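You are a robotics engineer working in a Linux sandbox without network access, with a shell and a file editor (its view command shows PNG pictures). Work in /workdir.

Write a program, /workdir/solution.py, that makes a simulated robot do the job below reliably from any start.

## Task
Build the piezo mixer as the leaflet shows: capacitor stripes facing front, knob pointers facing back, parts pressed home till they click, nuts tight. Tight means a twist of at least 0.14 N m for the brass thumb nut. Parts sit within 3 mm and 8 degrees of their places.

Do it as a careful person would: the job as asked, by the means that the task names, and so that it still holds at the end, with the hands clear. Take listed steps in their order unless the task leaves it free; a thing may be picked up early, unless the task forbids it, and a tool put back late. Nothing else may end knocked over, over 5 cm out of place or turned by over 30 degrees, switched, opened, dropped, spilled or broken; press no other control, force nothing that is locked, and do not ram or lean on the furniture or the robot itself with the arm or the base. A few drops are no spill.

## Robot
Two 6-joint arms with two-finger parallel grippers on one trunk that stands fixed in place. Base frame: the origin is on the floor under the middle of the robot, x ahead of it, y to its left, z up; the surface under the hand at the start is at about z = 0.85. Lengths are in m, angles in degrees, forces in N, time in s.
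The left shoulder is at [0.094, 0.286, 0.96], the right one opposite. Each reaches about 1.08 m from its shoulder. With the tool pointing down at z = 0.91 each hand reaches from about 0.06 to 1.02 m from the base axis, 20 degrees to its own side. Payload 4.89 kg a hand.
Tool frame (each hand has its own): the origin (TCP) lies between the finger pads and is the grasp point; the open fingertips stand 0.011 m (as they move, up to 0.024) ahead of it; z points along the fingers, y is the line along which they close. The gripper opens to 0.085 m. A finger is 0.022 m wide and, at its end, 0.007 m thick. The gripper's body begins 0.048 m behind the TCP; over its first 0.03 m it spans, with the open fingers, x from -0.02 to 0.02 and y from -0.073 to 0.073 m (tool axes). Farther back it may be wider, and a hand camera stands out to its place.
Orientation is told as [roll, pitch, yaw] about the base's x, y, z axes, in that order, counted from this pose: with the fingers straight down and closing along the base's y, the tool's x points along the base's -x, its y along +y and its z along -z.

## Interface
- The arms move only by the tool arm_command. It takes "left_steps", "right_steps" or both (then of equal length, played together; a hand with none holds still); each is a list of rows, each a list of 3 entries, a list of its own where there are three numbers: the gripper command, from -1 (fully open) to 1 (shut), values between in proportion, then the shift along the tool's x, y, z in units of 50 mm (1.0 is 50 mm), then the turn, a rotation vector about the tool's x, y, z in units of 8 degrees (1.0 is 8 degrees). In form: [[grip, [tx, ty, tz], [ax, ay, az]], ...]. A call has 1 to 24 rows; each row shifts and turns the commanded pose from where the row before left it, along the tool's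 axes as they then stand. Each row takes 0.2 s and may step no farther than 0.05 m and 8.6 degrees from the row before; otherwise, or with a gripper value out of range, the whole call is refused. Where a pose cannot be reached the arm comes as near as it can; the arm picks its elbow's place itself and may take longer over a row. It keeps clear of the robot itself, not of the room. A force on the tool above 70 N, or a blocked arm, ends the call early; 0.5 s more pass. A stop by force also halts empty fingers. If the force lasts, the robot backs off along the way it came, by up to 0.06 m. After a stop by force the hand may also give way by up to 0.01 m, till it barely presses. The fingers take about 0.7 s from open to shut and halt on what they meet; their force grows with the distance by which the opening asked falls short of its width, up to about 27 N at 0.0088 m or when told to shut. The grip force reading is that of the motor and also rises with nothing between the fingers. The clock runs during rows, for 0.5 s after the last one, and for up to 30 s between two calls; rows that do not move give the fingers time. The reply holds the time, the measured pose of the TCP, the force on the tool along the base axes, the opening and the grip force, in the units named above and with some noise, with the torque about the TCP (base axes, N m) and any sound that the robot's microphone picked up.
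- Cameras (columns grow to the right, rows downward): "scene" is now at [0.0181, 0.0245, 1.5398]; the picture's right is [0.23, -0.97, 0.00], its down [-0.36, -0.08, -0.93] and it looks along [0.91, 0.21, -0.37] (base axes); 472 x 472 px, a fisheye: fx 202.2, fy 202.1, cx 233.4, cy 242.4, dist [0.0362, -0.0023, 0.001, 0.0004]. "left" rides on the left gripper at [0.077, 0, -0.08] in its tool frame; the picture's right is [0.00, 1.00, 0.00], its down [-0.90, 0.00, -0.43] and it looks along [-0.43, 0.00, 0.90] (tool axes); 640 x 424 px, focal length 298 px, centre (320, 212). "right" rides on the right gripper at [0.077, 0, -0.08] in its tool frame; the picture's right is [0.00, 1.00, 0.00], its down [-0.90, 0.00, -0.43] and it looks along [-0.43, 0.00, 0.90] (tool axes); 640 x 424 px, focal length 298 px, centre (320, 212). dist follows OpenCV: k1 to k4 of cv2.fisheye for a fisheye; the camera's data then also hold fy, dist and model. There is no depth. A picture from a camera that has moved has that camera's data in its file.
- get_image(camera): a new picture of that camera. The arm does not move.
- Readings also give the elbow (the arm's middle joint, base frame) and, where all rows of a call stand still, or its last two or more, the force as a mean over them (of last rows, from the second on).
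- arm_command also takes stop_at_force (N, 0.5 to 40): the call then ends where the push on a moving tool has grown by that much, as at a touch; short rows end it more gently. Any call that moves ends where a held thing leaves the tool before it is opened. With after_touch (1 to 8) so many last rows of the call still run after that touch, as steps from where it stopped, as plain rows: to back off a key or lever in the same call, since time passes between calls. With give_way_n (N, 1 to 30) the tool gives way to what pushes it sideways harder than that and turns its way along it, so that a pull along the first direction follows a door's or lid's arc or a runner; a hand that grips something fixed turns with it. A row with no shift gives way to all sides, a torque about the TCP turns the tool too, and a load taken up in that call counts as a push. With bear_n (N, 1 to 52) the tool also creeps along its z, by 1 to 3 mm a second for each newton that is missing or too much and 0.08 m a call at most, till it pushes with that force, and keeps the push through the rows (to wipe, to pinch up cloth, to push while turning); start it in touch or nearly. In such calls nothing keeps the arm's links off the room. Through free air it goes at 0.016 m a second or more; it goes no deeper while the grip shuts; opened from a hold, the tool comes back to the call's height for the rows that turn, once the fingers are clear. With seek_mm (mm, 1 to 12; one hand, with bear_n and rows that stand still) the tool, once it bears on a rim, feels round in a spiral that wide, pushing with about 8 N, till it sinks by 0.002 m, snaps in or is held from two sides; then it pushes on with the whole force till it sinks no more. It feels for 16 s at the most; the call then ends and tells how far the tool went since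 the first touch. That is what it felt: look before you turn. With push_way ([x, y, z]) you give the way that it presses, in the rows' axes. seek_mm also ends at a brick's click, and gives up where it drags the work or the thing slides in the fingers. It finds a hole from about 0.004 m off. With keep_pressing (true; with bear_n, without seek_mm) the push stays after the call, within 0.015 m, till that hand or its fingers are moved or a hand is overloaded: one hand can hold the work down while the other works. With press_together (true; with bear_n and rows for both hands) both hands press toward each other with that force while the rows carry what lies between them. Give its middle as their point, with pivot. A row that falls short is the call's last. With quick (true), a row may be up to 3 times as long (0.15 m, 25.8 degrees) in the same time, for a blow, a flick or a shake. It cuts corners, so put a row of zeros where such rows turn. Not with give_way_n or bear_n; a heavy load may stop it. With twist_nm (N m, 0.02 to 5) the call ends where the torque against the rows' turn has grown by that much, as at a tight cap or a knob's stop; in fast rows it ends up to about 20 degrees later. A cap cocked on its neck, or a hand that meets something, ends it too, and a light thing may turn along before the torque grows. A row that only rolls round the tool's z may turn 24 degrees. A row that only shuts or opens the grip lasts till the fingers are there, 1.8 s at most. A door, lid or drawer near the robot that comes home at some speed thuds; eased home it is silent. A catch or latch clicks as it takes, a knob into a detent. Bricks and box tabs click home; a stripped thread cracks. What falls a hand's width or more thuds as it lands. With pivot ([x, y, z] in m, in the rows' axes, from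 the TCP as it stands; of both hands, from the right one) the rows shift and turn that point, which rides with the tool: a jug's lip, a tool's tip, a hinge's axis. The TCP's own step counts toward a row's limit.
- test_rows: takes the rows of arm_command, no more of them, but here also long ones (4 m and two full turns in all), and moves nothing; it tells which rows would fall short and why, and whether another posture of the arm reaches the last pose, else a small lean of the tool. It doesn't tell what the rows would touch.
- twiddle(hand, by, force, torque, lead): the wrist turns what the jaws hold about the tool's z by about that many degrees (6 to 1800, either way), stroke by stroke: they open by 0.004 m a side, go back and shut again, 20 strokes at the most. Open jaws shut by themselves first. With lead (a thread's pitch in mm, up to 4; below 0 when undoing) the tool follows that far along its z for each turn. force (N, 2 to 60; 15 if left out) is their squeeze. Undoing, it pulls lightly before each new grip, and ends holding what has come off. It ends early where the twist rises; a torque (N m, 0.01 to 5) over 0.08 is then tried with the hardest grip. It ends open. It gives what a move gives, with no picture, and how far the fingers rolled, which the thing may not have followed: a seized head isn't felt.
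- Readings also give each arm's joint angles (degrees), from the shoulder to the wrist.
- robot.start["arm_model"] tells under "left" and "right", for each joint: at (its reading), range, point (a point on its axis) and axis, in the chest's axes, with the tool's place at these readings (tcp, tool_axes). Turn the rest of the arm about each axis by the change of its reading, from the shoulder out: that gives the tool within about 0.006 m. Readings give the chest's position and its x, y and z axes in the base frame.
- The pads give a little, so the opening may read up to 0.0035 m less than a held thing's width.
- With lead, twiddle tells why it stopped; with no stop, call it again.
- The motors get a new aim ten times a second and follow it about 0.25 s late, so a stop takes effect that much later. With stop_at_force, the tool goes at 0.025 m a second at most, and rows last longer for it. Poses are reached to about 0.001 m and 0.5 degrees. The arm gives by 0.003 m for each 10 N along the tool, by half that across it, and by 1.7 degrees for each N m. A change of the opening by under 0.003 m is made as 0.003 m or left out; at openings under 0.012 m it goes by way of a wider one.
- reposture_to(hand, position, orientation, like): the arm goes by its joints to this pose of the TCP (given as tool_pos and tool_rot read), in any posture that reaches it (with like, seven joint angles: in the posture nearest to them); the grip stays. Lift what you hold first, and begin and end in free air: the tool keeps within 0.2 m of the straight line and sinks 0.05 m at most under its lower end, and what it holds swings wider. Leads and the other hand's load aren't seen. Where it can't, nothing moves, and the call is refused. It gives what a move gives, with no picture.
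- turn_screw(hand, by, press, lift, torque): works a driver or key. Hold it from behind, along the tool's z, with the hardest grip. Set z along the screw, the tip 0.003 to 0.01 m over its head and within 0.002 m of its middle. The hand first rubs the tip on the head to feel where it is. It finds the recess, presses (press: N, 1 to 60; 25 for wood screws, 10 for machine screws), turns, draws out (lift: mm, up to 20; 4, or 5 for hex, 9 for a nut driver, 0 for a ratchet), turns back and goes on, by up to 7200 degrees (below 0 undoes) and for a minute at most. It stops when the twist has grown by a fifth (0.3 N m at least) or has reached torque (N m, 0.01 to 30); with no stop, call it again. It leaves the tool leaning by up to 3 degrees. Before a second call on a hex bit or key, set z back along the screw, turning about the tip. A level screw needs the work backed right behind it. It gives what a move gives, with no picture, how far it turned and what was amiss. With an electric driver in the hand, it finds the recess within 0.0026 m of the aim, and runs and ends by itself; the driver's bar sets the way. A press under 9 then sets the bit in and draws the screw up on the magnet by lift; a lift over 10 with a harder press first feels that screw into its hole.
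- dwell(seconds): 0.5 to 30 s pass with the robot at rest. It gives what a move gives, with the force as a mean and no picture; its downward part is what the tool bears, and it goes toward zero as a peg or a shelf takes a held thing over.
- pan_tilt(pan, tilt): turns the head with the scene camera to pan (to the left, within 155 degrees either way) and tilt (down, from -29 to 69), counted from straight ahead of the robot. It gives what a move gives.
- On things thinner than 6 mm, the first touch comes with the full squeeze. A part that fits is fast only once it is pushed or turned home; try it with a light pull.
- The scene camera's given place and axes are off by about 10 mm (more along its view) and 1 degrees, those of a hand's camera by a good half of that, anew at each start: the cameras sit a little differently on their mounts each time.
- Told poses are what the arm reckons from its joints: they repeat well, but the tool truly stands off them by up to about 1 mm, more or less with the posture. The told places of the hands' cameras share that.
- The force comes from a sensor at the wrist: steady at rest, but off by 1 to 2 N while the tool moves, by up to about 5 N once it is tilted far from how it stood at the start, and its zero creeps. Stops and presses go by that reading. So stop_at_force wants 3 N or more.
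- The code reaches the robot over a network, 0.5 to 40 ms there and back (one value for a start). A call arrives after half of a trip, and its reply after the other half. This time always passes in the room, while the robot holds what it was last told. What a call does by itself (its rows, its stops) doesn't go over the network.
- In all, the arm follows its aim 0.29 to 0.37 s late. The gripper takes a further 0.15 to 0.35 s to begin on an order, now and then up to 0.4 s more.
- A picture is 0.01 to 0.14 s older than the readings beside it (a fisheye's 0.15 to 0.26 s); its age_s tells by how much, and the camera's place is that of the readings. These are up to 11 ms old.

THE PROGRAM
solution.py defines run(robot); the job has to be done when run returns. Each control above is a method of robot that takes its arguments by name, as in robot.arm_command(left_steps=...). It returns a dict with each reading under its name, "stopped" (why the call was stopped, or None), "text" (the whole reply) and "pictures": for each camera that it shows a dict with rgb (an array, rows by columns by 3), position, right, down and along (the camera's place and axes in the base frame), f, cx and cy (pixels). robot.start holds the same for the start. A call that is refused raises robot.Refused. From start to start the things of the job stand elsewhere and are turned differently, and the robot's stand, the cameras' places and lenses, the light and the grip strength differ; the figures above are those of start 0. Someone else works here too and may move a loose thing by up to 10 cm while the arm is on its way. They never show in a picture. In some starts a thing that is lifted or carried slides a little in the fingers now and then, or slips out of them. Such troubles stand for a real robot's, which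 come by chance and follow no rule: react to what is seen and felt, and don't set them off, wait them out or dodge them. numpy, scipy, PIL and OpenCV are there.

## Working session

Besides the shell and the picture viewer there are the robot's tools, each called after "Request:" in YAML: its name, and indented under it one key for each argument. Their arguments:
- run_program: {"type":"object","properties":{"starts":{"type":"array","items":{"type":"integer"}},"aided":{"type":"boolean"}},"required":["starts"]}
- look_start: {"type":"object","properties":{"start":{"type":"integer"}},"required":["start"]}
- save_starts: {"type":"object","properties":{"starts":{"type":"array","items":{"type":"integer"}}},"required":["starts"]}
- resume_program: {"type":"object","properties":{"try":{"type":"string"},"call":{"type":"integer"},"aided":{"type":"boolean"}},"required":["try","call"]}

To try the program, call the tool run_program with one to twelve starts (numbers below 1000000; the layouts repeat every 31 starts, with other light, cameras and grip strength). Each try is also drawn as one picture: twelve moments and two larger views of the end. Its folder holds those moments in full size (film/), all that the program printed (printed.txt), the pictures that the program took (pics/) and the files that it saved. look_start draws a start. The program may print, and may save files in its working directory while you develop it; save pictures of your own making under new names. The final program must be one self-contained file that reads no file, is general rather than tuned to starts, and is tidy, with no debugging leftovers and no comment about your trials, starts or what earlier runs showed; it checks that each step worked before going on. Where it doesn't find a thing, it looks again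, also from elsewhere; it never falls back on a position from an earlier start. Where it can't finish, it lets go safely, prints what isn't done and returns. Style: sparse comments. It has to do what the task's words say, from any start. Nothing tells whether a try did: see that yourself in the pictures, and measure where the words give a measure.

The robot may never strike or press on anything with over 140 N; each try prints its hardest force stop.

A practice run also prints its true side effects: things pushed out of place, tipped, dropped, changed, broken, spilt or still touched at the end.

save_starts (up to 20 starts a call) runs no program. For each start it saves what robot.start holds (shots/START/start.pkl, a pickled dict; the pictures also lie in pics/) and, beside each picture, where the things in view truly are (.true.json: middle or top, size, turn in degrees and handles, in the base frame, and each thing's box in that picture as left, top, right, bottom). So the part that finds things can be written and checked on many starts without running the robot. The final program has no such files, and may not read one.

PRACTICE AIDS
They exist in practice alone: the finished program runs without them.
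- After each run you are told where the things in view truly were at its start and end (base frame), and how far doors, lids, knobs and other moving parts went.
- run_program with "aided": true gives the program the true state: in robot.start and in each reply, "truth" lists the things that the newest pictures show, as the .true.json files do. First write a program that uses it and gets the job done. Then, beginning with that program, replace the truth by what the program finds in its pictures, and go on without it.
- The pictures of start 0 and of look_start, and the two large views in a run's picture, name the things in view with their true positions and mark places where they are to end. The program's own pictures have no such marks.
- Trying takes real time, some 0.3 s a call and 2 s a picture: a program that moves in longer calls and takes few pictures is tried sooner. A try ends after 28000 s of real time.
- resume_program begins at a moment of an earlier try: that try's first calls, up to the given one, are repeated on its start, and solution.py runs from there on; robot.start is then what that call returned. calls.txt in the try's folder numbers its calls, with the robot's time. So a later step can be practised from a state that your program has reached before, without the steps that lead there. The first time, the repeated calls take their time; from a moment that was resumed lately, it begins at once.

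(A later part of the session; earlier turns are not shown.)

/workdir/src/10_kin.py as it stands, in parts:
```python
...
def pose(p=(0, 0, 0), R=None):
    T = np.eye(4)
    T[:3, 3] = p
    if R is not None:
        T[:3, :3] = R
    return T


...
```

```bash
cd /workdir && cat > sh.sh <<'EOF'
#!/bin/bash
# sh.sh run [from-regex] [lines] : compact log, without plain moves and pictures
f=$(ls -d runs/$1*|head -1)/out.txt
sed -n "/${2:-=====}/,\$p" $f | grep -vE "^#[0-9]+ pic" | grep -E "^[^#]|stopped|heard|went|twiddle${ALL:+|.}" | sed -E "s/'left_steps'/L/; s/'right_steps'/R/; s/'stop_at_force'/sf/; s/stopped in row ([0-9]+) \((left|right) hand\): the force on the tool changed by as much as was asked/STOP@\1/; s/; the commanded pose.*//; s/np.float64//g; s/the (left|right) tool went since the first touch/went/; s/stopped in row [0-9]+ \([a-z]+ hand\)://; s/it sank and bears again, or is held from two sides/SANK/; s/ r[0-9.]+ //; s/array//g; s/-0\. /0 /g; s/\. / /g; s/\.\]/]/g; s/ +/ /g; s/\[ /[/g; s/capacitor/cap/" | cut -c1-${W:-200} | head -${3:-60}
EOF
chmod +x sh.sh; ./sh.sh 010_start0 ===== 9; echo; ./sh.sh 010_start1 ===== 75
```

```text
===== battery cpu 26
plan battery True [('left', (1.4), ([-0., 0., 31., 0., 0., -10]))]
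 track battery [-0.8 -0.6 0 0 0 1.1] found 0.62 like 0.21 2716 E[0.5 0.1 -0.5] tilt 0/0 yaw 0.1
found battery [571.3 448.9 858.5] [0 0 10] True 1.21 E[0.3 -0.1 -0.5] tilt 0/0 yaw 0.0
plan battery True [('left', (1.2), ([-0., 0., 31., 0., 0., -10]))]
 track battery [0.2 0.2 0 0 0 -0.5] found 0.64 like 0.23 2706 E[0.5 0 -0.5] tilt 0/0 yaw -0.5
found battery [571.3 448.9 858.5] [0 0 10] True 0.97 E[0.3 -0.1 -0.5] tilt 0/0 yaw -0.3
plan battery True [('left', (1.2), ([-0., 0., 31., 0., 0., -10]))]
 track battery [0.3 -0.3 0 0 0 -0.5] found 0.63 like 0.21 2705 E[0.7 -0.4 -0.5] tilt 0/0 yaw -0.7

===== battery cpu 23
plan battery True [('left', (1.8), ([0., 0., 31., -0., 0., -10]))]
 track battery [0.1 1.3 0 0 0 0.8] found 0.8 like 1.65 2765 E[-0.4 2.3 -0.5] tilt 0/0 yaw 0.1
 track battery [-0.4 0.2 0 0 0 -0.1] found 0.73 like 1.53 4607 E[-0.8 2.5 -0.5] tilt 0/0 yaw -0.0
 held battery [-0.2 0.3 0 0 0 0.5] found 0.64 like [1.3 7073.2] E[-0.6 1.9 -0.5] tilt 0/0 yaw -0.6
 held battery [0.4 0 0 0 0 -0.9] found 0.47 like [0.3 7102.6] E[1.4 1.6 0.7] tilt 0/1 yaw 0.0
 track chassis [-2.4 0.9 0 0 0 -0.2] found 0.66 like 1.53 73292 E[-1 1.5 -0.1] tilt 0/0 yaw -0.3
 held battery [-0.2 -0.6 0 0 0 -0.2] found 0.56 like [1.1 7111 ] E[0.5 2.2 1.2] tilt 0/0 yaw 0.8
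 track chassis [-1.9 -0.8 0 0 0 0.6] found 0.28 like 1.39 130935 E[-2.9 0.6 -0.1] tilt 0/0 yaw 0.3
found chassis [544 288.3 885.8] [0 0 10] True 1.36 E[-1 1.3 0 ] tilt 0/0 yaw -0.6
 held battery [0.1 -0.3 0 0 0 0.5] found 0.5 like [0.4 7128.6] E[1 2.2 0.8] tilt 0/0 yaw -0.1
 track chassis [0 0.7 0 0 0 0.3] found 0.67 like 1.52 73383 E[-1 1.9 0.1] tilt 0/0 yaw -0.3
 held battery [-1.1 -0.4 0 0 0 0.1] found 0.54 like [1.1 7063.3] E[-0.2 1.7 0.8] tilt 0/0 yaw -0.2
 SLID battery [-1.1 -0.5 1.7 0 2.8 0.2] found 0.75 like [1.1 6803.2] E[-0.6 1.6 -0.9] tilt 3/0 yaw -0.3
 track chassis [0 -0.4 0.1 0 0 -0.1] found 0.55 like 1.46 130068 E[-1 1.5 0.1] tilt 0/0 yaw -0.4
 settle [0.1 -0.2 -0.2 0 0.4 -0.4]
 settle [0.1 -0.2 -0.2 0 0.4 -0.4]
#35 t70.7 {L: 6, 'bear_n': 27, 'seek_mm': 4} p[0.4682, 0.311, 0.8994] F[-0.5, 0.6, 2.5] w26.5 g35.0 went: [-0.001, -0.0001, -0.0083] heard: snap SANK
 pressed True [-1.4 -0.5 -1.9 0 -0.1 0.2] E[-0.7 1.5 -1.9] tilt 0/0 yaw -0.2
 track chassis [0.4 0.3 0.1 0 0 0 ] found 0.66 like 1.49 79018 E[-0.6 1.9 0.2] tilt 0/0 yaw -0.3
 seated battery [-0.7 -0.7 0 0 0 0.6] found 0.69 like 1.06 3257 E[0.4 1.5 0 ] tilt 0/0 yaw 0.3
===== cap cpu 26
plan cap True [('left', (0.5), ([0 , 0 , 29.3, 0 , 0 , -10 ]))]
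 track cap [0.2 0 0 0 0 -2 ] found 0.79 like 1.33 1774 E[-0.5 2.1 0 ] tilt 0/0 yaw 0.7
 track cap [0 0.1 0 0 0 -0.3] found 0.75 like 1.34 2803 E[-0.6 2.2 0 ] tilt 0/0 yaw 0.4
 held cap [0 0.7 0 0 0 1.3] found 0.68 like [1.2 4554.6] E[-0.5 2.3 0 ] tilt 0/0 yaw -0.9
 held cap [-2.1 -0.3 0 0 0 -2.2] found 0.7 like [1.3 4554.8] E[-0.1 2.1 -0.7] tilt 0/0 yaw 1.6
 SLID cap [-2.8 -0.3 0.9 0 -1.9 -1.9] found 0.72 like [1.3 4486.7] E[-0.1 2.4 -1.6] tilt 2/0 yaw 1.3
 track chassis [0.2 1.2 0.1 0 0 0.1] found 0.61 like 1.34 105072 E[-0.4 3 0.3] tilt 0/0 yaw -0.2
 held cap [-0.8 -0.1 0 0 0 0.8] found 0.62 like [0.9 4459.2] E[0.2 3.1 -0.9] tilt 0/2 yaw 0.0
 SLID cap [-0.6 0.1 1.1 0 2.1 -0.4] found 0.66 like [0.9 4372.3] E[0 3.2 -2.1] tilt 2/2 yaw 1.2
 track chassis [1.3 -2.3 0.1 0 0 0.3] found 0.31 like 1.23 165248 E[0.9 0.7 0.3] tilt 0/0 yaw 0.1
 settle [-0.1 0.1 -0.1 0.3 -0.1 -0.3]
 settle [-0.1 0.1 -0.1 0.3 -0.1 -0.3]
#55 t108.8 {L: 6, 'bear_n': 27, 'seek_mm': 4} p[0.5317, 0.3376, 0.9016] F[-0.3, -0.4, 3.2] w22.1 g34.7 went: [-0.0006, 0.0028, -0.0101] heard: snap SANK
 pressed True [-1.2 3.4 -4.3 1.1 0.2 3.1] E[-0.1 3.4 -5.7] tilt 1/0 yaw 4.1
 track chassis [-1.5 2.4 0.1 0 0 -0.3] found 0.6 like 1.36 108175 E[-0.7 3.1 0.4] tilt 0/0 yaw -0.3
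 seated cap [0.1 0.2 0 0 0 0.6] found 0.7 like 0.19 1992 E[-0.1 2.9 -1.4] tilt 0/0 yaw 0.4
TROUBLE the cap isn't in its seat
plan cap True [('left', (0.3), ([0 , 0 , 29.3, 0 , 0 , -10 ]))]
 track cap [-0.1 0.3 0 0 0 -1.9] found 0.79 like 1.0 1781 E[-0.7 2.4 0 ] tilt 0/0 yaw 0.5
 track cap [0.1 -0.1 0 0 0 -0.8] found 0.74 like 1.21 2775 E[-0.6 2.3 0 ] tilt 0/0 yaw -0.2
 held cap [-0.1 0.5 0 0 0 1.8] found 0.59 like [1.3 4538.3] E[-0.5 2 0 ] tilt 0/1 yaw -1.9
 held cap [-1.5 -0.6 0 0 0 -2.3] found 0.66 like [1.1 4544 ] E[0.2 2.4 -0.3] tilt 0/1 yaw 0.9
 SLID cap [-2.1 -0.5 0.8 0.1 -2.2 -2.8] found 0.65 like [1.2 4482.9] E[0 2.6 -1.2] tilt 2/1 yaw 1.3
 track chassis [-0.2 -0.2 0 0 0 0 ] found 0.63 like 1.2 105869 E[-0.8 2.9 0.4] tilt 0/0 yaw -0.3
#78 t142.2 {L: 2, sf: 6} p[0.5314, 0.3406, 0.937] F[0.6, -0.5, 1.3] w22.1 g35.0 STOP@2
TROUBLE the cap met something above its seat
#84 t155.4 {L: 12, sf: 4} p[0.4206, 0.0287, 0.8863] F[0.2, -0.2, 0.9] w22.1 g35.2 STOP@9
found cap [400.2 19.2 860.4] [8.7 4.9 0 ] True 1.73 E[1.2 2.2 -0.6] tilt 90/90 yaw -36.7
found cap [393.7 16.4 860.5] [8.1 5.9 0 ] True 1.28 E[-5.3 -0.6 -0.5] tilt 90/90 yaw -33.8
plan cap True [('right', (0.2), ([13.3, 9.3, -1 , -8.2, -5.7, 0 ])), ('left', (7.0), ([0 , 0 , 38.3, 0 , 0 , -10 ]))]
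 track cap [0.9 -2 0 0 0 -1.6] found 0.7 like 1.16 1497 E[-4.4 -2.9 -0.5] tilt 90/90 yaw -35.5
 track cap [0.6 -0.5 0 0 0 3.4] found 0.62 like 1.04 2789 E[-4 -2.9 -0.5] tilt 90/90 yaw -32.1
 held cap [-0.6 -1 0 0 0 -0.1] found 0.48 like [0.5 4757.1] E[-4.1 -3.5 -0.5] tilt 90/90 yaw -87.2
 held cap [-7 0.4 0 0 0 0 ] found 0.33 like [1 4464.3] E[1.2 0.8 0.7] tilt 45/135 yaw 4.3
 SLID cap [-2.7 -0.4 -15.2 0 -10.5 -0.1] found 0.21 like [1.7 6445.2] E[2 -14.2 9.5] tilt 34/135 yaw 4.5
 offered [-2.1 6 -18.3 -2 54.6 79.3] found 0.31 like [0.7 1719.2] E[-0.1 -8.3 -8.7] tilt 36/135 yaw 6.0
 offered [0.4 5 1.8 -4.5 106.2 145.3] found 0.42 like [0.8 4468.8] E[0.5 -2.9 -7.3] tilt 37/135 yaw 6.8
 held cap [2.4 0.1 0 0 0 32.4] found 0.24 like [0.3 3895.9] E[3.2 -1.1 -7.6] tilt 37/135 yaw 7.2
 held cap [-5.1 0.6 0 0 0 54.8] found 0.23 like [0.7 3901.4] E[-1.9 1.3 -7.3] tilt 0/172 yaw 24.1
 SLID cap [-5.8 -0.4 -1.3 -0.2 -2 6.8] found 0.31 like [0.6 3975.9] E[-1.8 2.4 -6 ] tilt 2/172 yaw -7.5
 track chassis [-0.3 -0.6 0 0 0 0 ] found 0.66 like 1.3 85355 E[-1.1 2.3 0.4] tilt 0/0 yaw -0.3
#123 t228.8 {L: 2, sf: 6} p[0.5327, 0.3393, 0.9398] F[0.0, 0.3, 0.2] w21.6 g35.6 STOP@2
TROUBLE the cap met something above its seat
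#131 t254.4 {L: 12, sf: 4} p[0.4227, 0.0299, 0.8888] F[0.3, -0.1, 0.9] w21.6 g34.9 STOP@12
found cap [423.6 30.3 865.9] [0 0 10] True 0.91 E[3.6 1.3 -0.1] tilt 0/180 yaw 61.6
found cap [421.1 31.3 865.9] [0 0 -10] True 1.4 E[1.1 2.3 -0.1] tilt 180/180 yaw -86.0
plan cap False [('left', (5.7), ([0 , 13.9, -3.3, 0 , -5.7, 8.2]))]
 track cap [-0.7 -0.5 0 0 0 -0.8] found 0.73 like 0.92 1878 E[0.4 1.8 -0.1] tilt 180/180 yaw 13.4
 track cap [-0.1 0.1 0 0 0 -4.5] found 0.77 like 0.43 2615 E[0.4 2 -0.1] tilt 180/180 yaw 10.4
found cap [420.3 31.6 866 ] [0 0 -10] True 1.66 E[0.3 2.6 0 ] tilt 180/180 yaw 65.3
plan cap False [('right', (5.8), ([0 , 11.2, -3.7, 0 , -4.2, 9.1]))]
 track cap [2.1 -3.1 0 0 0 3.5] found 0.73 like 1.34 1961 E[2.5 -0.6 0 ] tilt 180/180 yaw -55.1
 track cap [-0.1 0 0 0 0 0.9] found 0.63 like 1.21 3224 E[2.3 -0.6 -0.1] tilt 180/180 yaw -53.3
```

```bash
cd /workdir && ls && wc -l src/*.py
```

```text
ba.py
build.py
dev.py
ed.py
ev.py
evall.sh
exp
fake.py
fitcol.py
ld.py
mkb.py
mont.py
pics
pt.py
pv.py
runs
sh.sh
shots
show.sh
solution.py
src
start0
tmp
truth.py
  123 src/10_kin.py
   73 src/15_colour.py
  153 src/20_shape.py
  119 src/25_parts.py
  167 src/30_fit.py
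  143 src/40_find.py
  166 src/45_bench.py
   93 src/50_room.py
  118 src/55_grasp.py
   98 src/60_arm.py
   55 src/65_kinds.py
   87 src/70_route.py
  428 src/80_job.py
 1823 total
```

```bash
cd /workdir && cat src/80_job.py
```

```text
CRUISE = TABLE + 0.095
PITCH = 1.25 * MM
WRIST_SWEEP = 166


class Job:
    def __init__(self, robot):
        self.robot, self.steps = robot, leaflet_steps()
        self.arms = self.left, self.right = Arm(robot, "left"), Arm(robot, "right")
        self.mixer = Thing("chassis", Form(chassis_solids(), "board", 9))
        parts = [Thing(kind.name, kind.form) for kind, _ in self.steps]
        self.bench = Bench([self.mixer, Thing("rack", Form(rack_solids(), "pink", 7)), *parts])
        self.kinds = {kind.form: kind for kind, _ in self.steps}
        self.target = None

    def survey(self):
        for arm in self.arms:
            arm.calibrate()
        views = [self.left.view(self.robot.start["pictures"]["left"])]
        wall = mat_edges(views)[3]
        for arm, y in ((self.right, wall - 0.63), (self.left, wall - 0.27)):
            for x, lean in ((0.36, 0), (0.72, 15), (0.58, 0)):
                arm.move(pose((x, y, TABLE + 0.28), rot(EY, -lean) @ DOWN), 0.045)
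                views.append(arm.look())
            if arm is self.right:
                arm.move(self.parking(arm), 0.045)
        self.bench.measure(views)
        self.bench.find(views)

    def parking(self, arm):
        return pose((0.35, -0.38, TABLE + 0.23) if arm is self.right else (0.4, min(0.38, self.bench.wall - 0.22), TABLE + 0.5), DOWN)

    def use(self, arm):
        """Takes the other arm out of the way."""
        other = self.right if arm is self.left else self.left
        if gap_between(other.tool, self.parking(other))[0] > 0.02:
            self.travel(other, self.parking(other))

    def aloft(self, arm, tool):
        """The pose straight above a tool pose at which hand and load clear everything, as far as the arm reaches."""
        points = np.concatenate([*hand_points(20, 20), *([arm.load_points()] if arm.load else [])])
        lifts = np.linspace(0, max(0, CRUISE - apply(tool, points)[:, 2].min()), 12)
        tools = shifted(np.tile(tool, (12, 1, 1)), lifts[:, None] * EZ)
        return tools[max(1, np.cumprod(joints_for(arm.side, tools)[1]).sum()) - 1]

    def rise(self, arm, **options):
        top = self.aloft(arm, arm.tool)
        if gap_between(top, arm.tool)[0] > 5 * MM and not arm.move(top, **options):
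            raise Trouble("the hand was held back")

    def travel(self, arm, goal):
        self.rise(arm)
        relief = self.bench.relief(*(a.load for a in self.arms))
        way = relief.transit(arm.side, arm.joints, joints_for(arm.side, goal)[0][0], arm.opening, arm.load_points())
        if way is None:
            raise Trouble("there is no free way for the arm")
        arrived = arm.follow(way)
        distance, angle = gap_between(arm.tool, goal)
        if not arrived or distance > 0.01 or angle > 3:
            raise Trouble("the arm didn't get to its goal")

    def view_of(self, point, distance, way=-EZ, unlike=None):
        """A picture of a point from a distance, looking nearly along way, from another side than the view unlike."""
        turns = np.array([rot(EZ, yaw) @ rot(EY, lean) @ DOWN for yaw in range(0, 360, 20) for lean in (20, 5, -10, -25)])
        tools = np.array([pose(point - turn @ apply(LENS, (0, -0.2 * distance, distance)), turn) for turn in turns])
        relief, sight = self.bench.relief(), unit(point - (tools @ LENS)[:, :3, 3])
        usable = relief.headroom(tools, 0.085) > 0.025
        if unlike:
            usable &= sight @ unit(point - unlike.camera[:3, 3]) < 0.75
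        options = []
        for arm in self.arms:
            q, cost = posture(arm.side, tools, 0)
            cost = cost + np.abs(q - arm.joints).max(1) / 60 + (arm is self.right) - 10 * sight @ way
            options += [(c, arm, tool) for c, tool in zip(np.where(usable & relief.arm_clear(arm.side, q), cost, np.inf), tools)]
        cost, arm, tool = min(options, key=lambda option: option[0])
        if not np.isfinite(cost):
            return None
        self.use(arm)
        self.rise(arm)
        arm.set_opening(0.085)
        self.travel(arm, tool)
        return arm.look()

    def search(self, thing):
        """Looks for a thing where it was last seen, then all over the mat."""
        bench = self.bench
        points = [] if thing.last_seen is None else [np.r_[thing.last_seen[:2], TABLE]] * 2
        points += [np.array([x, y, TABLE]) for x in np.linspace(bench.front + 0.12, bench.foot - 0.08, 3)
                   for y in np.linspace(bench.wall - 0.13, bench.right + 0.13, 3)]
        view = None
        for point in points:
            if thing.pose is None and (view := self.view_of(point, 0.3, unlike=view) or self.view_of(point, 0.3)):
                bench.review(view)
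                bench.find([view])
        if thing.pose is None:
            raise Trouble(f"the {thing.name} can't be found")

    def inspect(self, thing):
        """Looks closely at a thing and its neighbours from two sides, at the ends of one that lies."""
        point, views = thing.middle, []
        for end in (1, -1):
            way = unit(end * thing.pose[:3, 2] * (1, 1, 0) - EZ)
            views += filter(None, [self.view_of(point, 0.17, way, views[0] if views else None)])
        near = {t: t.pose for t in self.bench.things
                if t.pose is not None and not t.form.large and np.linalg.norm(t.middle - point) < 0.06}
        if views:
            for other in near:
                other.lose()
            self.bench.find(views)
        for other, old in near.items():
            if other.pose is None and other is not thing:
                other.pose = old
            other.inspected = other.pose is not None

    def planner(self, thing, kind, seat):
        return Planner(self.arms, self.bench, kind, thing, [self.mixer.pose @ seat @ turn for turn in kind.turns])

    def plan(self, kind, seat):
        """A part of a kind, its next carries, and whether they end in the seat."""
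        bench = self.bench
        things = [t for t in bench.things if t.form is kind.form and t.pose is not None]
        planners = {thing: self.planner(thing, kind, seat) for thing in things}
        thing, route = min(((t, planners[t].finish(t.pose)) for t in things), key=lambda option: price(option[1]))
        for limit in (3.5, price(route) - 1) if price(route) > 4.5 else ():
            for other in things:
                if carry := planners[other].stop_over(limit):
                    return other, [carry], False
        if route:
            return thing, route, True
        neighbours = [t for t in bench.things if t.pose is not None and not t.form.large and t not in things
                      and any(np.linalg.norm(t.middle - thing.middle) < 0.06 for thing in things)]
        for other in things + neighbours:
            if carry := self.planner(other, self.kinds[other.form], seat).fetch():
                return other, [carry], False
        self.target = things[0] if things else None
        raise Trouble(f"there is no way to take the {kind.name}")

    def pick(self, thing, carry):
        """Takes a thing from the table; false if it doesn't lie as planned."""
        arm, planned, opening = carry.arm, thing.pose, carry.width + 2 * FINGER_GAP
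        self.use(arm)
        self.rise(arm)
        arm.set_opening(opening)
        self.travel(arm, self.aloft(arm, planned @ carry.grasp))
        for back, mm, degrees in ((0.035, 3, 8), (0.01, 1.5, 3)):
            view = arm.look()
            self.bench.review(view, thing)
            if not self.bench.track(thing, [view], mm, degrees):
                self.bench.find([view])
                return False
            tool = thing.pose @ carry.grasp
            distance, angle = gap_between(tool, planned @ carry.grasp)
            if distance > 0.01 or angle > 12 or not self.bench.relief(thing).room_for(tool[None], opening, carry.width)[0]:
                return False
            way_in = unit(EZ - tool[2, 1] * tool[:3, 1])
            if not arm.move(shifted(tool, back * way_in), stop_at_force=8):
                raise Trouble("the hand met something on its way down")
        if not arm.move(tool, 3 * MM, stop_at_force=6) and gap_between(arm.tool, tool)[0] > 2.5 * MM:
            raise Trouble(f"the fingers didn't get round the {thing.name}")
        arm.grasp(thing, carry)
        thing.home = thing.pose
        if not carry.loose:
            self.track_load(arm)
        self.rise(arm)
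        return True

    def track_load(self, arm):
        """Finds how the load sits in the fingers, allowing for a slide only where a new picture shows one."""
        thing, axes, views = arm.load, arm.tool[:3, :3], [arm.look()]
        form, first = thing.form, arm.sharpness is None
        self.bench.show(views, thing)
        spin = 3 * form.spin * (abs(thing.pose[:3, 2] @ axes[:, 2]) > 0.7)
        T, found = refit(views, form, thing.pose, np.array([1, 0.3, 0, 0, 0, 0.3 * form.yaw, spin]), axes=axes, any_spin=spin > 0)
        dbg("  held", thing.name, DIFF(thing.pose, T, axes), "found", round(found, 2), "like", likeness(views, form, T), ERR(thing, T))
        if not first and (gap_between(thing.pose, T)[0] > 0.7 * MM or found < arm.sharpness - 0.2):
            T, found = refit(views, form, thing.pose, np.array([2, 0.3, 3, 0, 6, 0.3 * form.yaw, spin]), axes=axes)
            dbg("  SLID", thing.name, DIFF(thing.pose, T, axes), "found", round(found, 2), "like", likeness(views, form, T), ERR(thing, T))
        if likeness(views, form, T)[0] < 0.2:
            raise Trouble(f"the {thing.name} sits askew in the fingers")
        thing.pose, arm.held, arm.sharpness = T, inv(arm.tool) @ T, found
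        return views[0]

    def put_down(self, arm, end, loose):
        """Lowers the load till it touches the table, lets go and sees how it lies."""
        thing = arm.load
        self.travel(arm, self.aloft(arm, end @ inv(arm.held)))
        if not loose:
            self.track_load(arm)
        tool = end @ inv(arm.held)
        if arm.move(shifted(tool, 0.012 * EZ), stop_at_force=6):
            arm.move(shifted(tool, -0.012 * EZ), 2 * MM, stop_at_force=4)
        arm.release(FINGER_GAP)
        self.rise(arm)
        thing.lose()
        self.bench.find([arm.look()])
        self.search(thing)

    def hand_over(self, kind, seat, give, take):
        """Passes the load to the other hand; gives that hand's carry."""
        giver, taker, thing = give.arm, take.arm, give.arm.load
        self.travel(giver, give.end @ inv(giver.held))
        self.track_load(giver)
        taker.set_opening(take.width + 0.014)
        self.travel(taker, thing.pose @ take.grasp @ pose(-0.06 * EZ))
        planner, views = self.planner(thing, kind, seat), []
        for back in (0.06, 0.025):
            views.append(taker.look())
            for view in views:
                view.hands[1:] = [(finger_shape(round(giver.opening / MM)), thing.pose @ inv(giver.held))]
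            self.bench.show(views, thing)
            play = np.array([3, 3, 3, 0.5, 0.5, 0.5, 4 * thing.form.spin]) / len(views)
            T, found = refit(views, thing.form, thing.pose, play, any_spin=True)
            dbg("  offered", DIFF(thing.pose, T), "found", round(found, 2), "like", likeness(views, thing.form, T), ERR(thing, T))
            grasp = inv(T) @ shifted(giver.tool, T[:3, 3] - apply(giver.tool, giver.held[:3, 3]))
            take = planner.take_over(taker, T, grasp, give.width)
            if not take or likeness(views, thing.form, T)[0] < 0.4:
                raise Trouble(f"the {thing.name} can't be taken over as it is held")
            thing.pose, giver.held = T, inv(grasp)
            for distance in (back, back - 0.025):
                if not taker.move(T @ take.grasp @ pose(-distance * EZ), stop_at_force=6):
                    raise Trouble(f"the second hand didn't get round the {thing.name}")
        taker.grasp(thing, take)
        giver.release(7 * MM)
        giver.move(giver.tool @ pose(-0.06 * EZ), stop_at_force=8)
        thing.pose = taker.tool @ taker.held
        self.track_load(taker)
        self.use(taker)
        return take

    def line_up(self, arm, kind, seat):
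        """Brings the load to just above its seat, steering by the pictures; false if the mixer isn't there."""
        thing = arm.load
        aside = pose(-0.035 * EX * thing.form.large)
        self.travel(arm, self.aloft(arm, self.mixer.pose @ seat @ inv(arm.held) @ aside))
        for height, play in ((7 * MM, 3), (2 * MM, 1)):
            view = self.track_load(arm)
            if not self.bench.track(self.mixer, [view], play, play / 2):
                self.bench.find([view])
                return False
            tool = self.mixer.pose @ seat @ inv(arm.held)
            above = shifted(tool, (kind.rim + height) * EZ)
            if not joints_for(arm.side, [tool, above])[1].all():
                raise Trouble(f"the seat of the {thing.name} is out of reach")
            if gap_between(above, shifted(arm.tool, (above[2, 3] - arm.tool[2, 3]) * EZ))[0] > 3 * MM:
                arm.move(shifted(above, (arm.tool[2, 3] - above[2, 3]) * EZ), stop_at_force=6)
            if not arm.move(above, stop_at_force=6):
                raise Trouble(f"the {thing.name} met something above its seat")
        arm.settle(above)
        return True

    def offset(self, thing, seat):
        """How far a part is beside and above its seat, and by how many degrees it leans."""
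        T = inv(self.mixer.pose @ seat) @ thing.pose
        return np.linalg.norm(T[:2, 3]), T[2, 3], math.degrees(math.acos(min(1, T[2, 2])))

    def insert(self, arm, kind, seat):
        thing = arm.load
        for _ in range(4):
            if self.mixer.pose is None:
                break
            if not self.line_up(arm, kind, seat):
                continue
            arm.clicked = False
            arm.press({"panel": 12, "nut": 8}.get(kind.name, min(27, 0.82 * arm.squeeze)), seek_mm=4)
            dbg("  pressed", arm.clicked, DIFF(self.mixer.pose @ seat, thing.pose), ERR(thing))
            if kind.name == "nut":
                if self.screw(arm, seat):
                    return
            elif arm.clicked:
                return arm.release()
            else:
                if kind.name == "panel":
                    arm.press(12)
                self.track_load(arm)
                beside, above, lean = self.offset(thing, seat)
                if beside < 3 * MM and lean < 8 and above < (2.5 * MM if kind.name == "panel" else kind.rim - 1.2 * MM):
                    arm.release()
                    return kind.name == "panel" or self.tap(arm, thing, seat)
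            self.rise(arm, stop_at_force=15)
        raise Trouble(f"the {thing.name} didn't find its seat")

    def tap(self, arm, thing, seat):
        """Pushes a part home with the shut fingertips."""
        turn, top = arm.tool[:3, :3], apply(self.mixer.pose @ seat, thing.form.shape.outer[:, 2].max() * EZ)
        corner = np.array([-6 * MM * np.clip(20 * turn[2, 0], -1, 1), 0, finger_reach(0) - 5 * MM])
        tool = pose(top + 5 * MM * EZ - turn @ corner, turn)
        arm.move(shifted(arm.tool, (tool[2, 3] - arm.tool[2, 3] + 0.016) * EZ), stop_at_force=8)
        arm.jaws(0)
        arm.move(shifted(tool, 0.012 * EZ), stop_at_force=6)
        arm.move(shifted(tool, -0.012 * EZ), 1.5 * MM, stop_at_force=36)
        dbg("  tapped", arm.clicked, (arm.tool[2, 3] - tool[2, 3]) / MM)
        if not arm.clicked and abs(arm.tool[2, 3] - tool[2, 3]) > 1.5 * MM:
            raise Trouble(f"the {thing.name} didn't click home")

    def screw(self, arm, seat):
        """Runs a nut down its stud in long strokes, then tightens it."""
        thing, sense = arm.load, -SIDE[arm.side]
        axis = thing.pose[:3, 3] * (1, 1, 0)
        turn = WRIST_SWEEP - sense * arm.joints[5]
        about = [pose(axis) @ pose(R=rot(EZ, -angle)) @ pose(-axis) for angle in np.linspace(0, turn, math.ceil(turn / 8) + 1)[1:]]
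        arm.press(4, rest=2)
        free = arm.follow([T @ arm.tool for T in about], bear_n=4, twist_nm=0.1)
        if arm.move(shifted(arm.tool, 5 * MM * EZ), MM, stop_at_force=4):
            return False
        arm.press(2, rest=2)
        centred = Carry(arm, None, arm.width, None, 0)
        for _ in range(12):
            dbg("  stroke", free, np.array(self.offset(thing, seat)) / (MM, MM, 1), arm.joints[5], ERR(thing))
            if not free:
                break
            arm.release()
            arm.move(pose(np.r_[axis[:2], arm.tool[2, 3]], arm.tool[:3, :3]))
            arm.roll(-WRIST_SWEEP - sense * arm.joints[5])
            centred.grasp = inv(thing.pose) @ shifted(arm.tool, (thing.pose[:3, 3] - arm.tool[:3, 3]) * (1, 1, 0))
            arm.grasp(thing, centred)
            free = arm.roll(2 * WRIST_SWEEP, bear_n=4, twist_nm=0.1)
        if free or self.offset(thing, seat)[1] > 3 * MM:
            raise Trouble("the nut didn't run down its thread")
        arm.load = None
        for torque in (0.2, 0.17):
            arm.read(self.robot.twiddle(hand=arm.side, by=180, torque=torque, lead=PITCH / MM))
            arm.set_opening(arm.opening)
            if "torque" in arm.stopped:
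                return True
        raise Trouble("the nut didn't come tight")

    def confirm(self, arm, thing, seat):
        """Checks that a part has stayed in its seat, and from then on counts it as part of the mixer."""
        thing.pose = self.mixer.pose @ seat
        arm.move(shifted(arm.tool, 0.03 * EZ), stop_at_force=8)
        arm.set_opening(0.085)
        self.rise(arm)
        view = arm.look()
        self.bench.track(self.mixer, [view], 2, 1)
        thing.pose, thing.level = (thing.pose if self.mixer.pose is None else self.mixer.pose @ seat), True
        self.bench.show([view], thing)
        T, found = refit([view], thing.form, thing.pose, thing.form.play(1, 3, True))
        like, area = likeness([view], thing.form, T)
        dbg("  seated", thing.name, DIFF(thing.pose, T), "found", round(found, 2), "like", round(like, 2), int(area), ERR(thing, T))
        if like < 0.3 and area > 300:
            raise Trouble(f"the {thing.name} isn't in its seat")
        self.bench.things.remove(thing)
        solids = self.mixer.form.shape.solids + [solid.moved(seat) for solid in thing.form.shape.solids]
        self.mixer.form = Form(solids, "grey" if any(s.paint == "grey" for s in solids) else "board", 9)

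    def advance(self, kind, seat):
        """Takes a part one leg of its way; true once it sits in its seat."""
        bench, parts = self.bench, [t for t in self.bench.things if t.form is kind.form]
        self.search(self.mixer)
        if all(t.pose is None for t in parts):
            self.search(parts[0])
        for thing in parts:
            if thing.pose is not None and not thing.form.large and not thing.inspected and any(
                    t.pose is not None and t.askew and np.linalg.norm(t.middle - thing.middle) < 0.05 for t in bench.things):
                self.inspect(thing)
        if all(t.pose is None for t in parts):
            return False
        thing, route, final = self.plan(kind, seat)
        self.target, arm = thing, route[-1].arm
        dbg("plan", thing.name, final, [(c.arm.side, round(c.cost, 1), np.r_[c.grasp[:3, 3] / MM, c.grasp[:3, 2] * 10]) for c in route])
        if not self.pick(thing, route[0]):
            return False
        if not final:
            self.put_down(arm, route[0].end, route[0].loose)
            return False
        carry = self.hand_over(kind, seat, *route) if len(route) == 2 else route[0]
        seat = min((seat @ turn for turn in kind.turns), key=lambda s: self.seat_cost(arm, kind, s, carry.end))
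        self.insert(arm, kind, seat)
        self.confirm(arm, thing, seat)
        return True

    def seat_cost(self, arm, kind, seat, planned):
        if kind.name != "nut":
            return gap_between(self.mixer.pose @ seat, planned)[1]
        q, fine = joints_for(arm.side, self.mixer.pose @ seat @ inv(arm.held))
        return -SIDE[arm.side] * q[0, 5] if fine[0] and abs(q[0, 5]) < WRIST_SWEEP else np.inf

    def recover(self):
        """Lets go safely of whatever a hand holds, and takes both hands up."""
        for arm in self.arms:
            if arm.load and arm.opening < arm.width / 4:
                arm.load.lose()
                arm.load = None
        for arm in sorted(self.arms, key=lambda arm: arm.load is not None):
            thing = arm.load
            if not thing:
                if arm.grip > 0.99 and arm.opening > 5 * MM:
                    arm.jaws(arm.opening + 2 * RELEASE_GAP)
                arm.move(arm.tool @ pose(-0.02 * EZ), stop_at_force=10)
                self.rise(arm, stop_at_force=15)
                continue
            self.use(arm)
            self.rise(arm, stop_at_force=12)
            spot = self.bench.free_spots(self.bench.relief(thing))[0]
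            end = thing.form.rested(shifted(thing.pose, spot - thing.middle)[None])[0]
            self.put_down(arm, thing.home if thing.form.large else end, True)
        if self.target in self.bench.things and self.target.pose is not None and not self.target.form.large:
            self.inspect(self.target)

    def fit(self, kind, seat):
        troubles = 0
        for _ in range(14):
            try:
                if self.advance(kind, seat):
                    return
            except Trouble as trouble:
                dbg("TROUBLE", trouble)
                troubles += 1
                if troubles > 4:
                    raise
                self.recover()
        raise Trouble(f"the {kind.name} didn't get into its seat")


def run(robot):
    job, done = Job(robot), 0
    try:
        job.survey()
        for kind, seat in job.steps:
            dbg("=====", kind.name, CHECKPOINT(job, done))
            job.fit(kind, seat)
            done += 1
        for arm in job.arms:
            job.use(arm)
    except Trouble as trouble:
        print(f"Stopped: {trouble}. Not done:", ", ".join(kind.name for kind, _ in job.steps[done:]))
```

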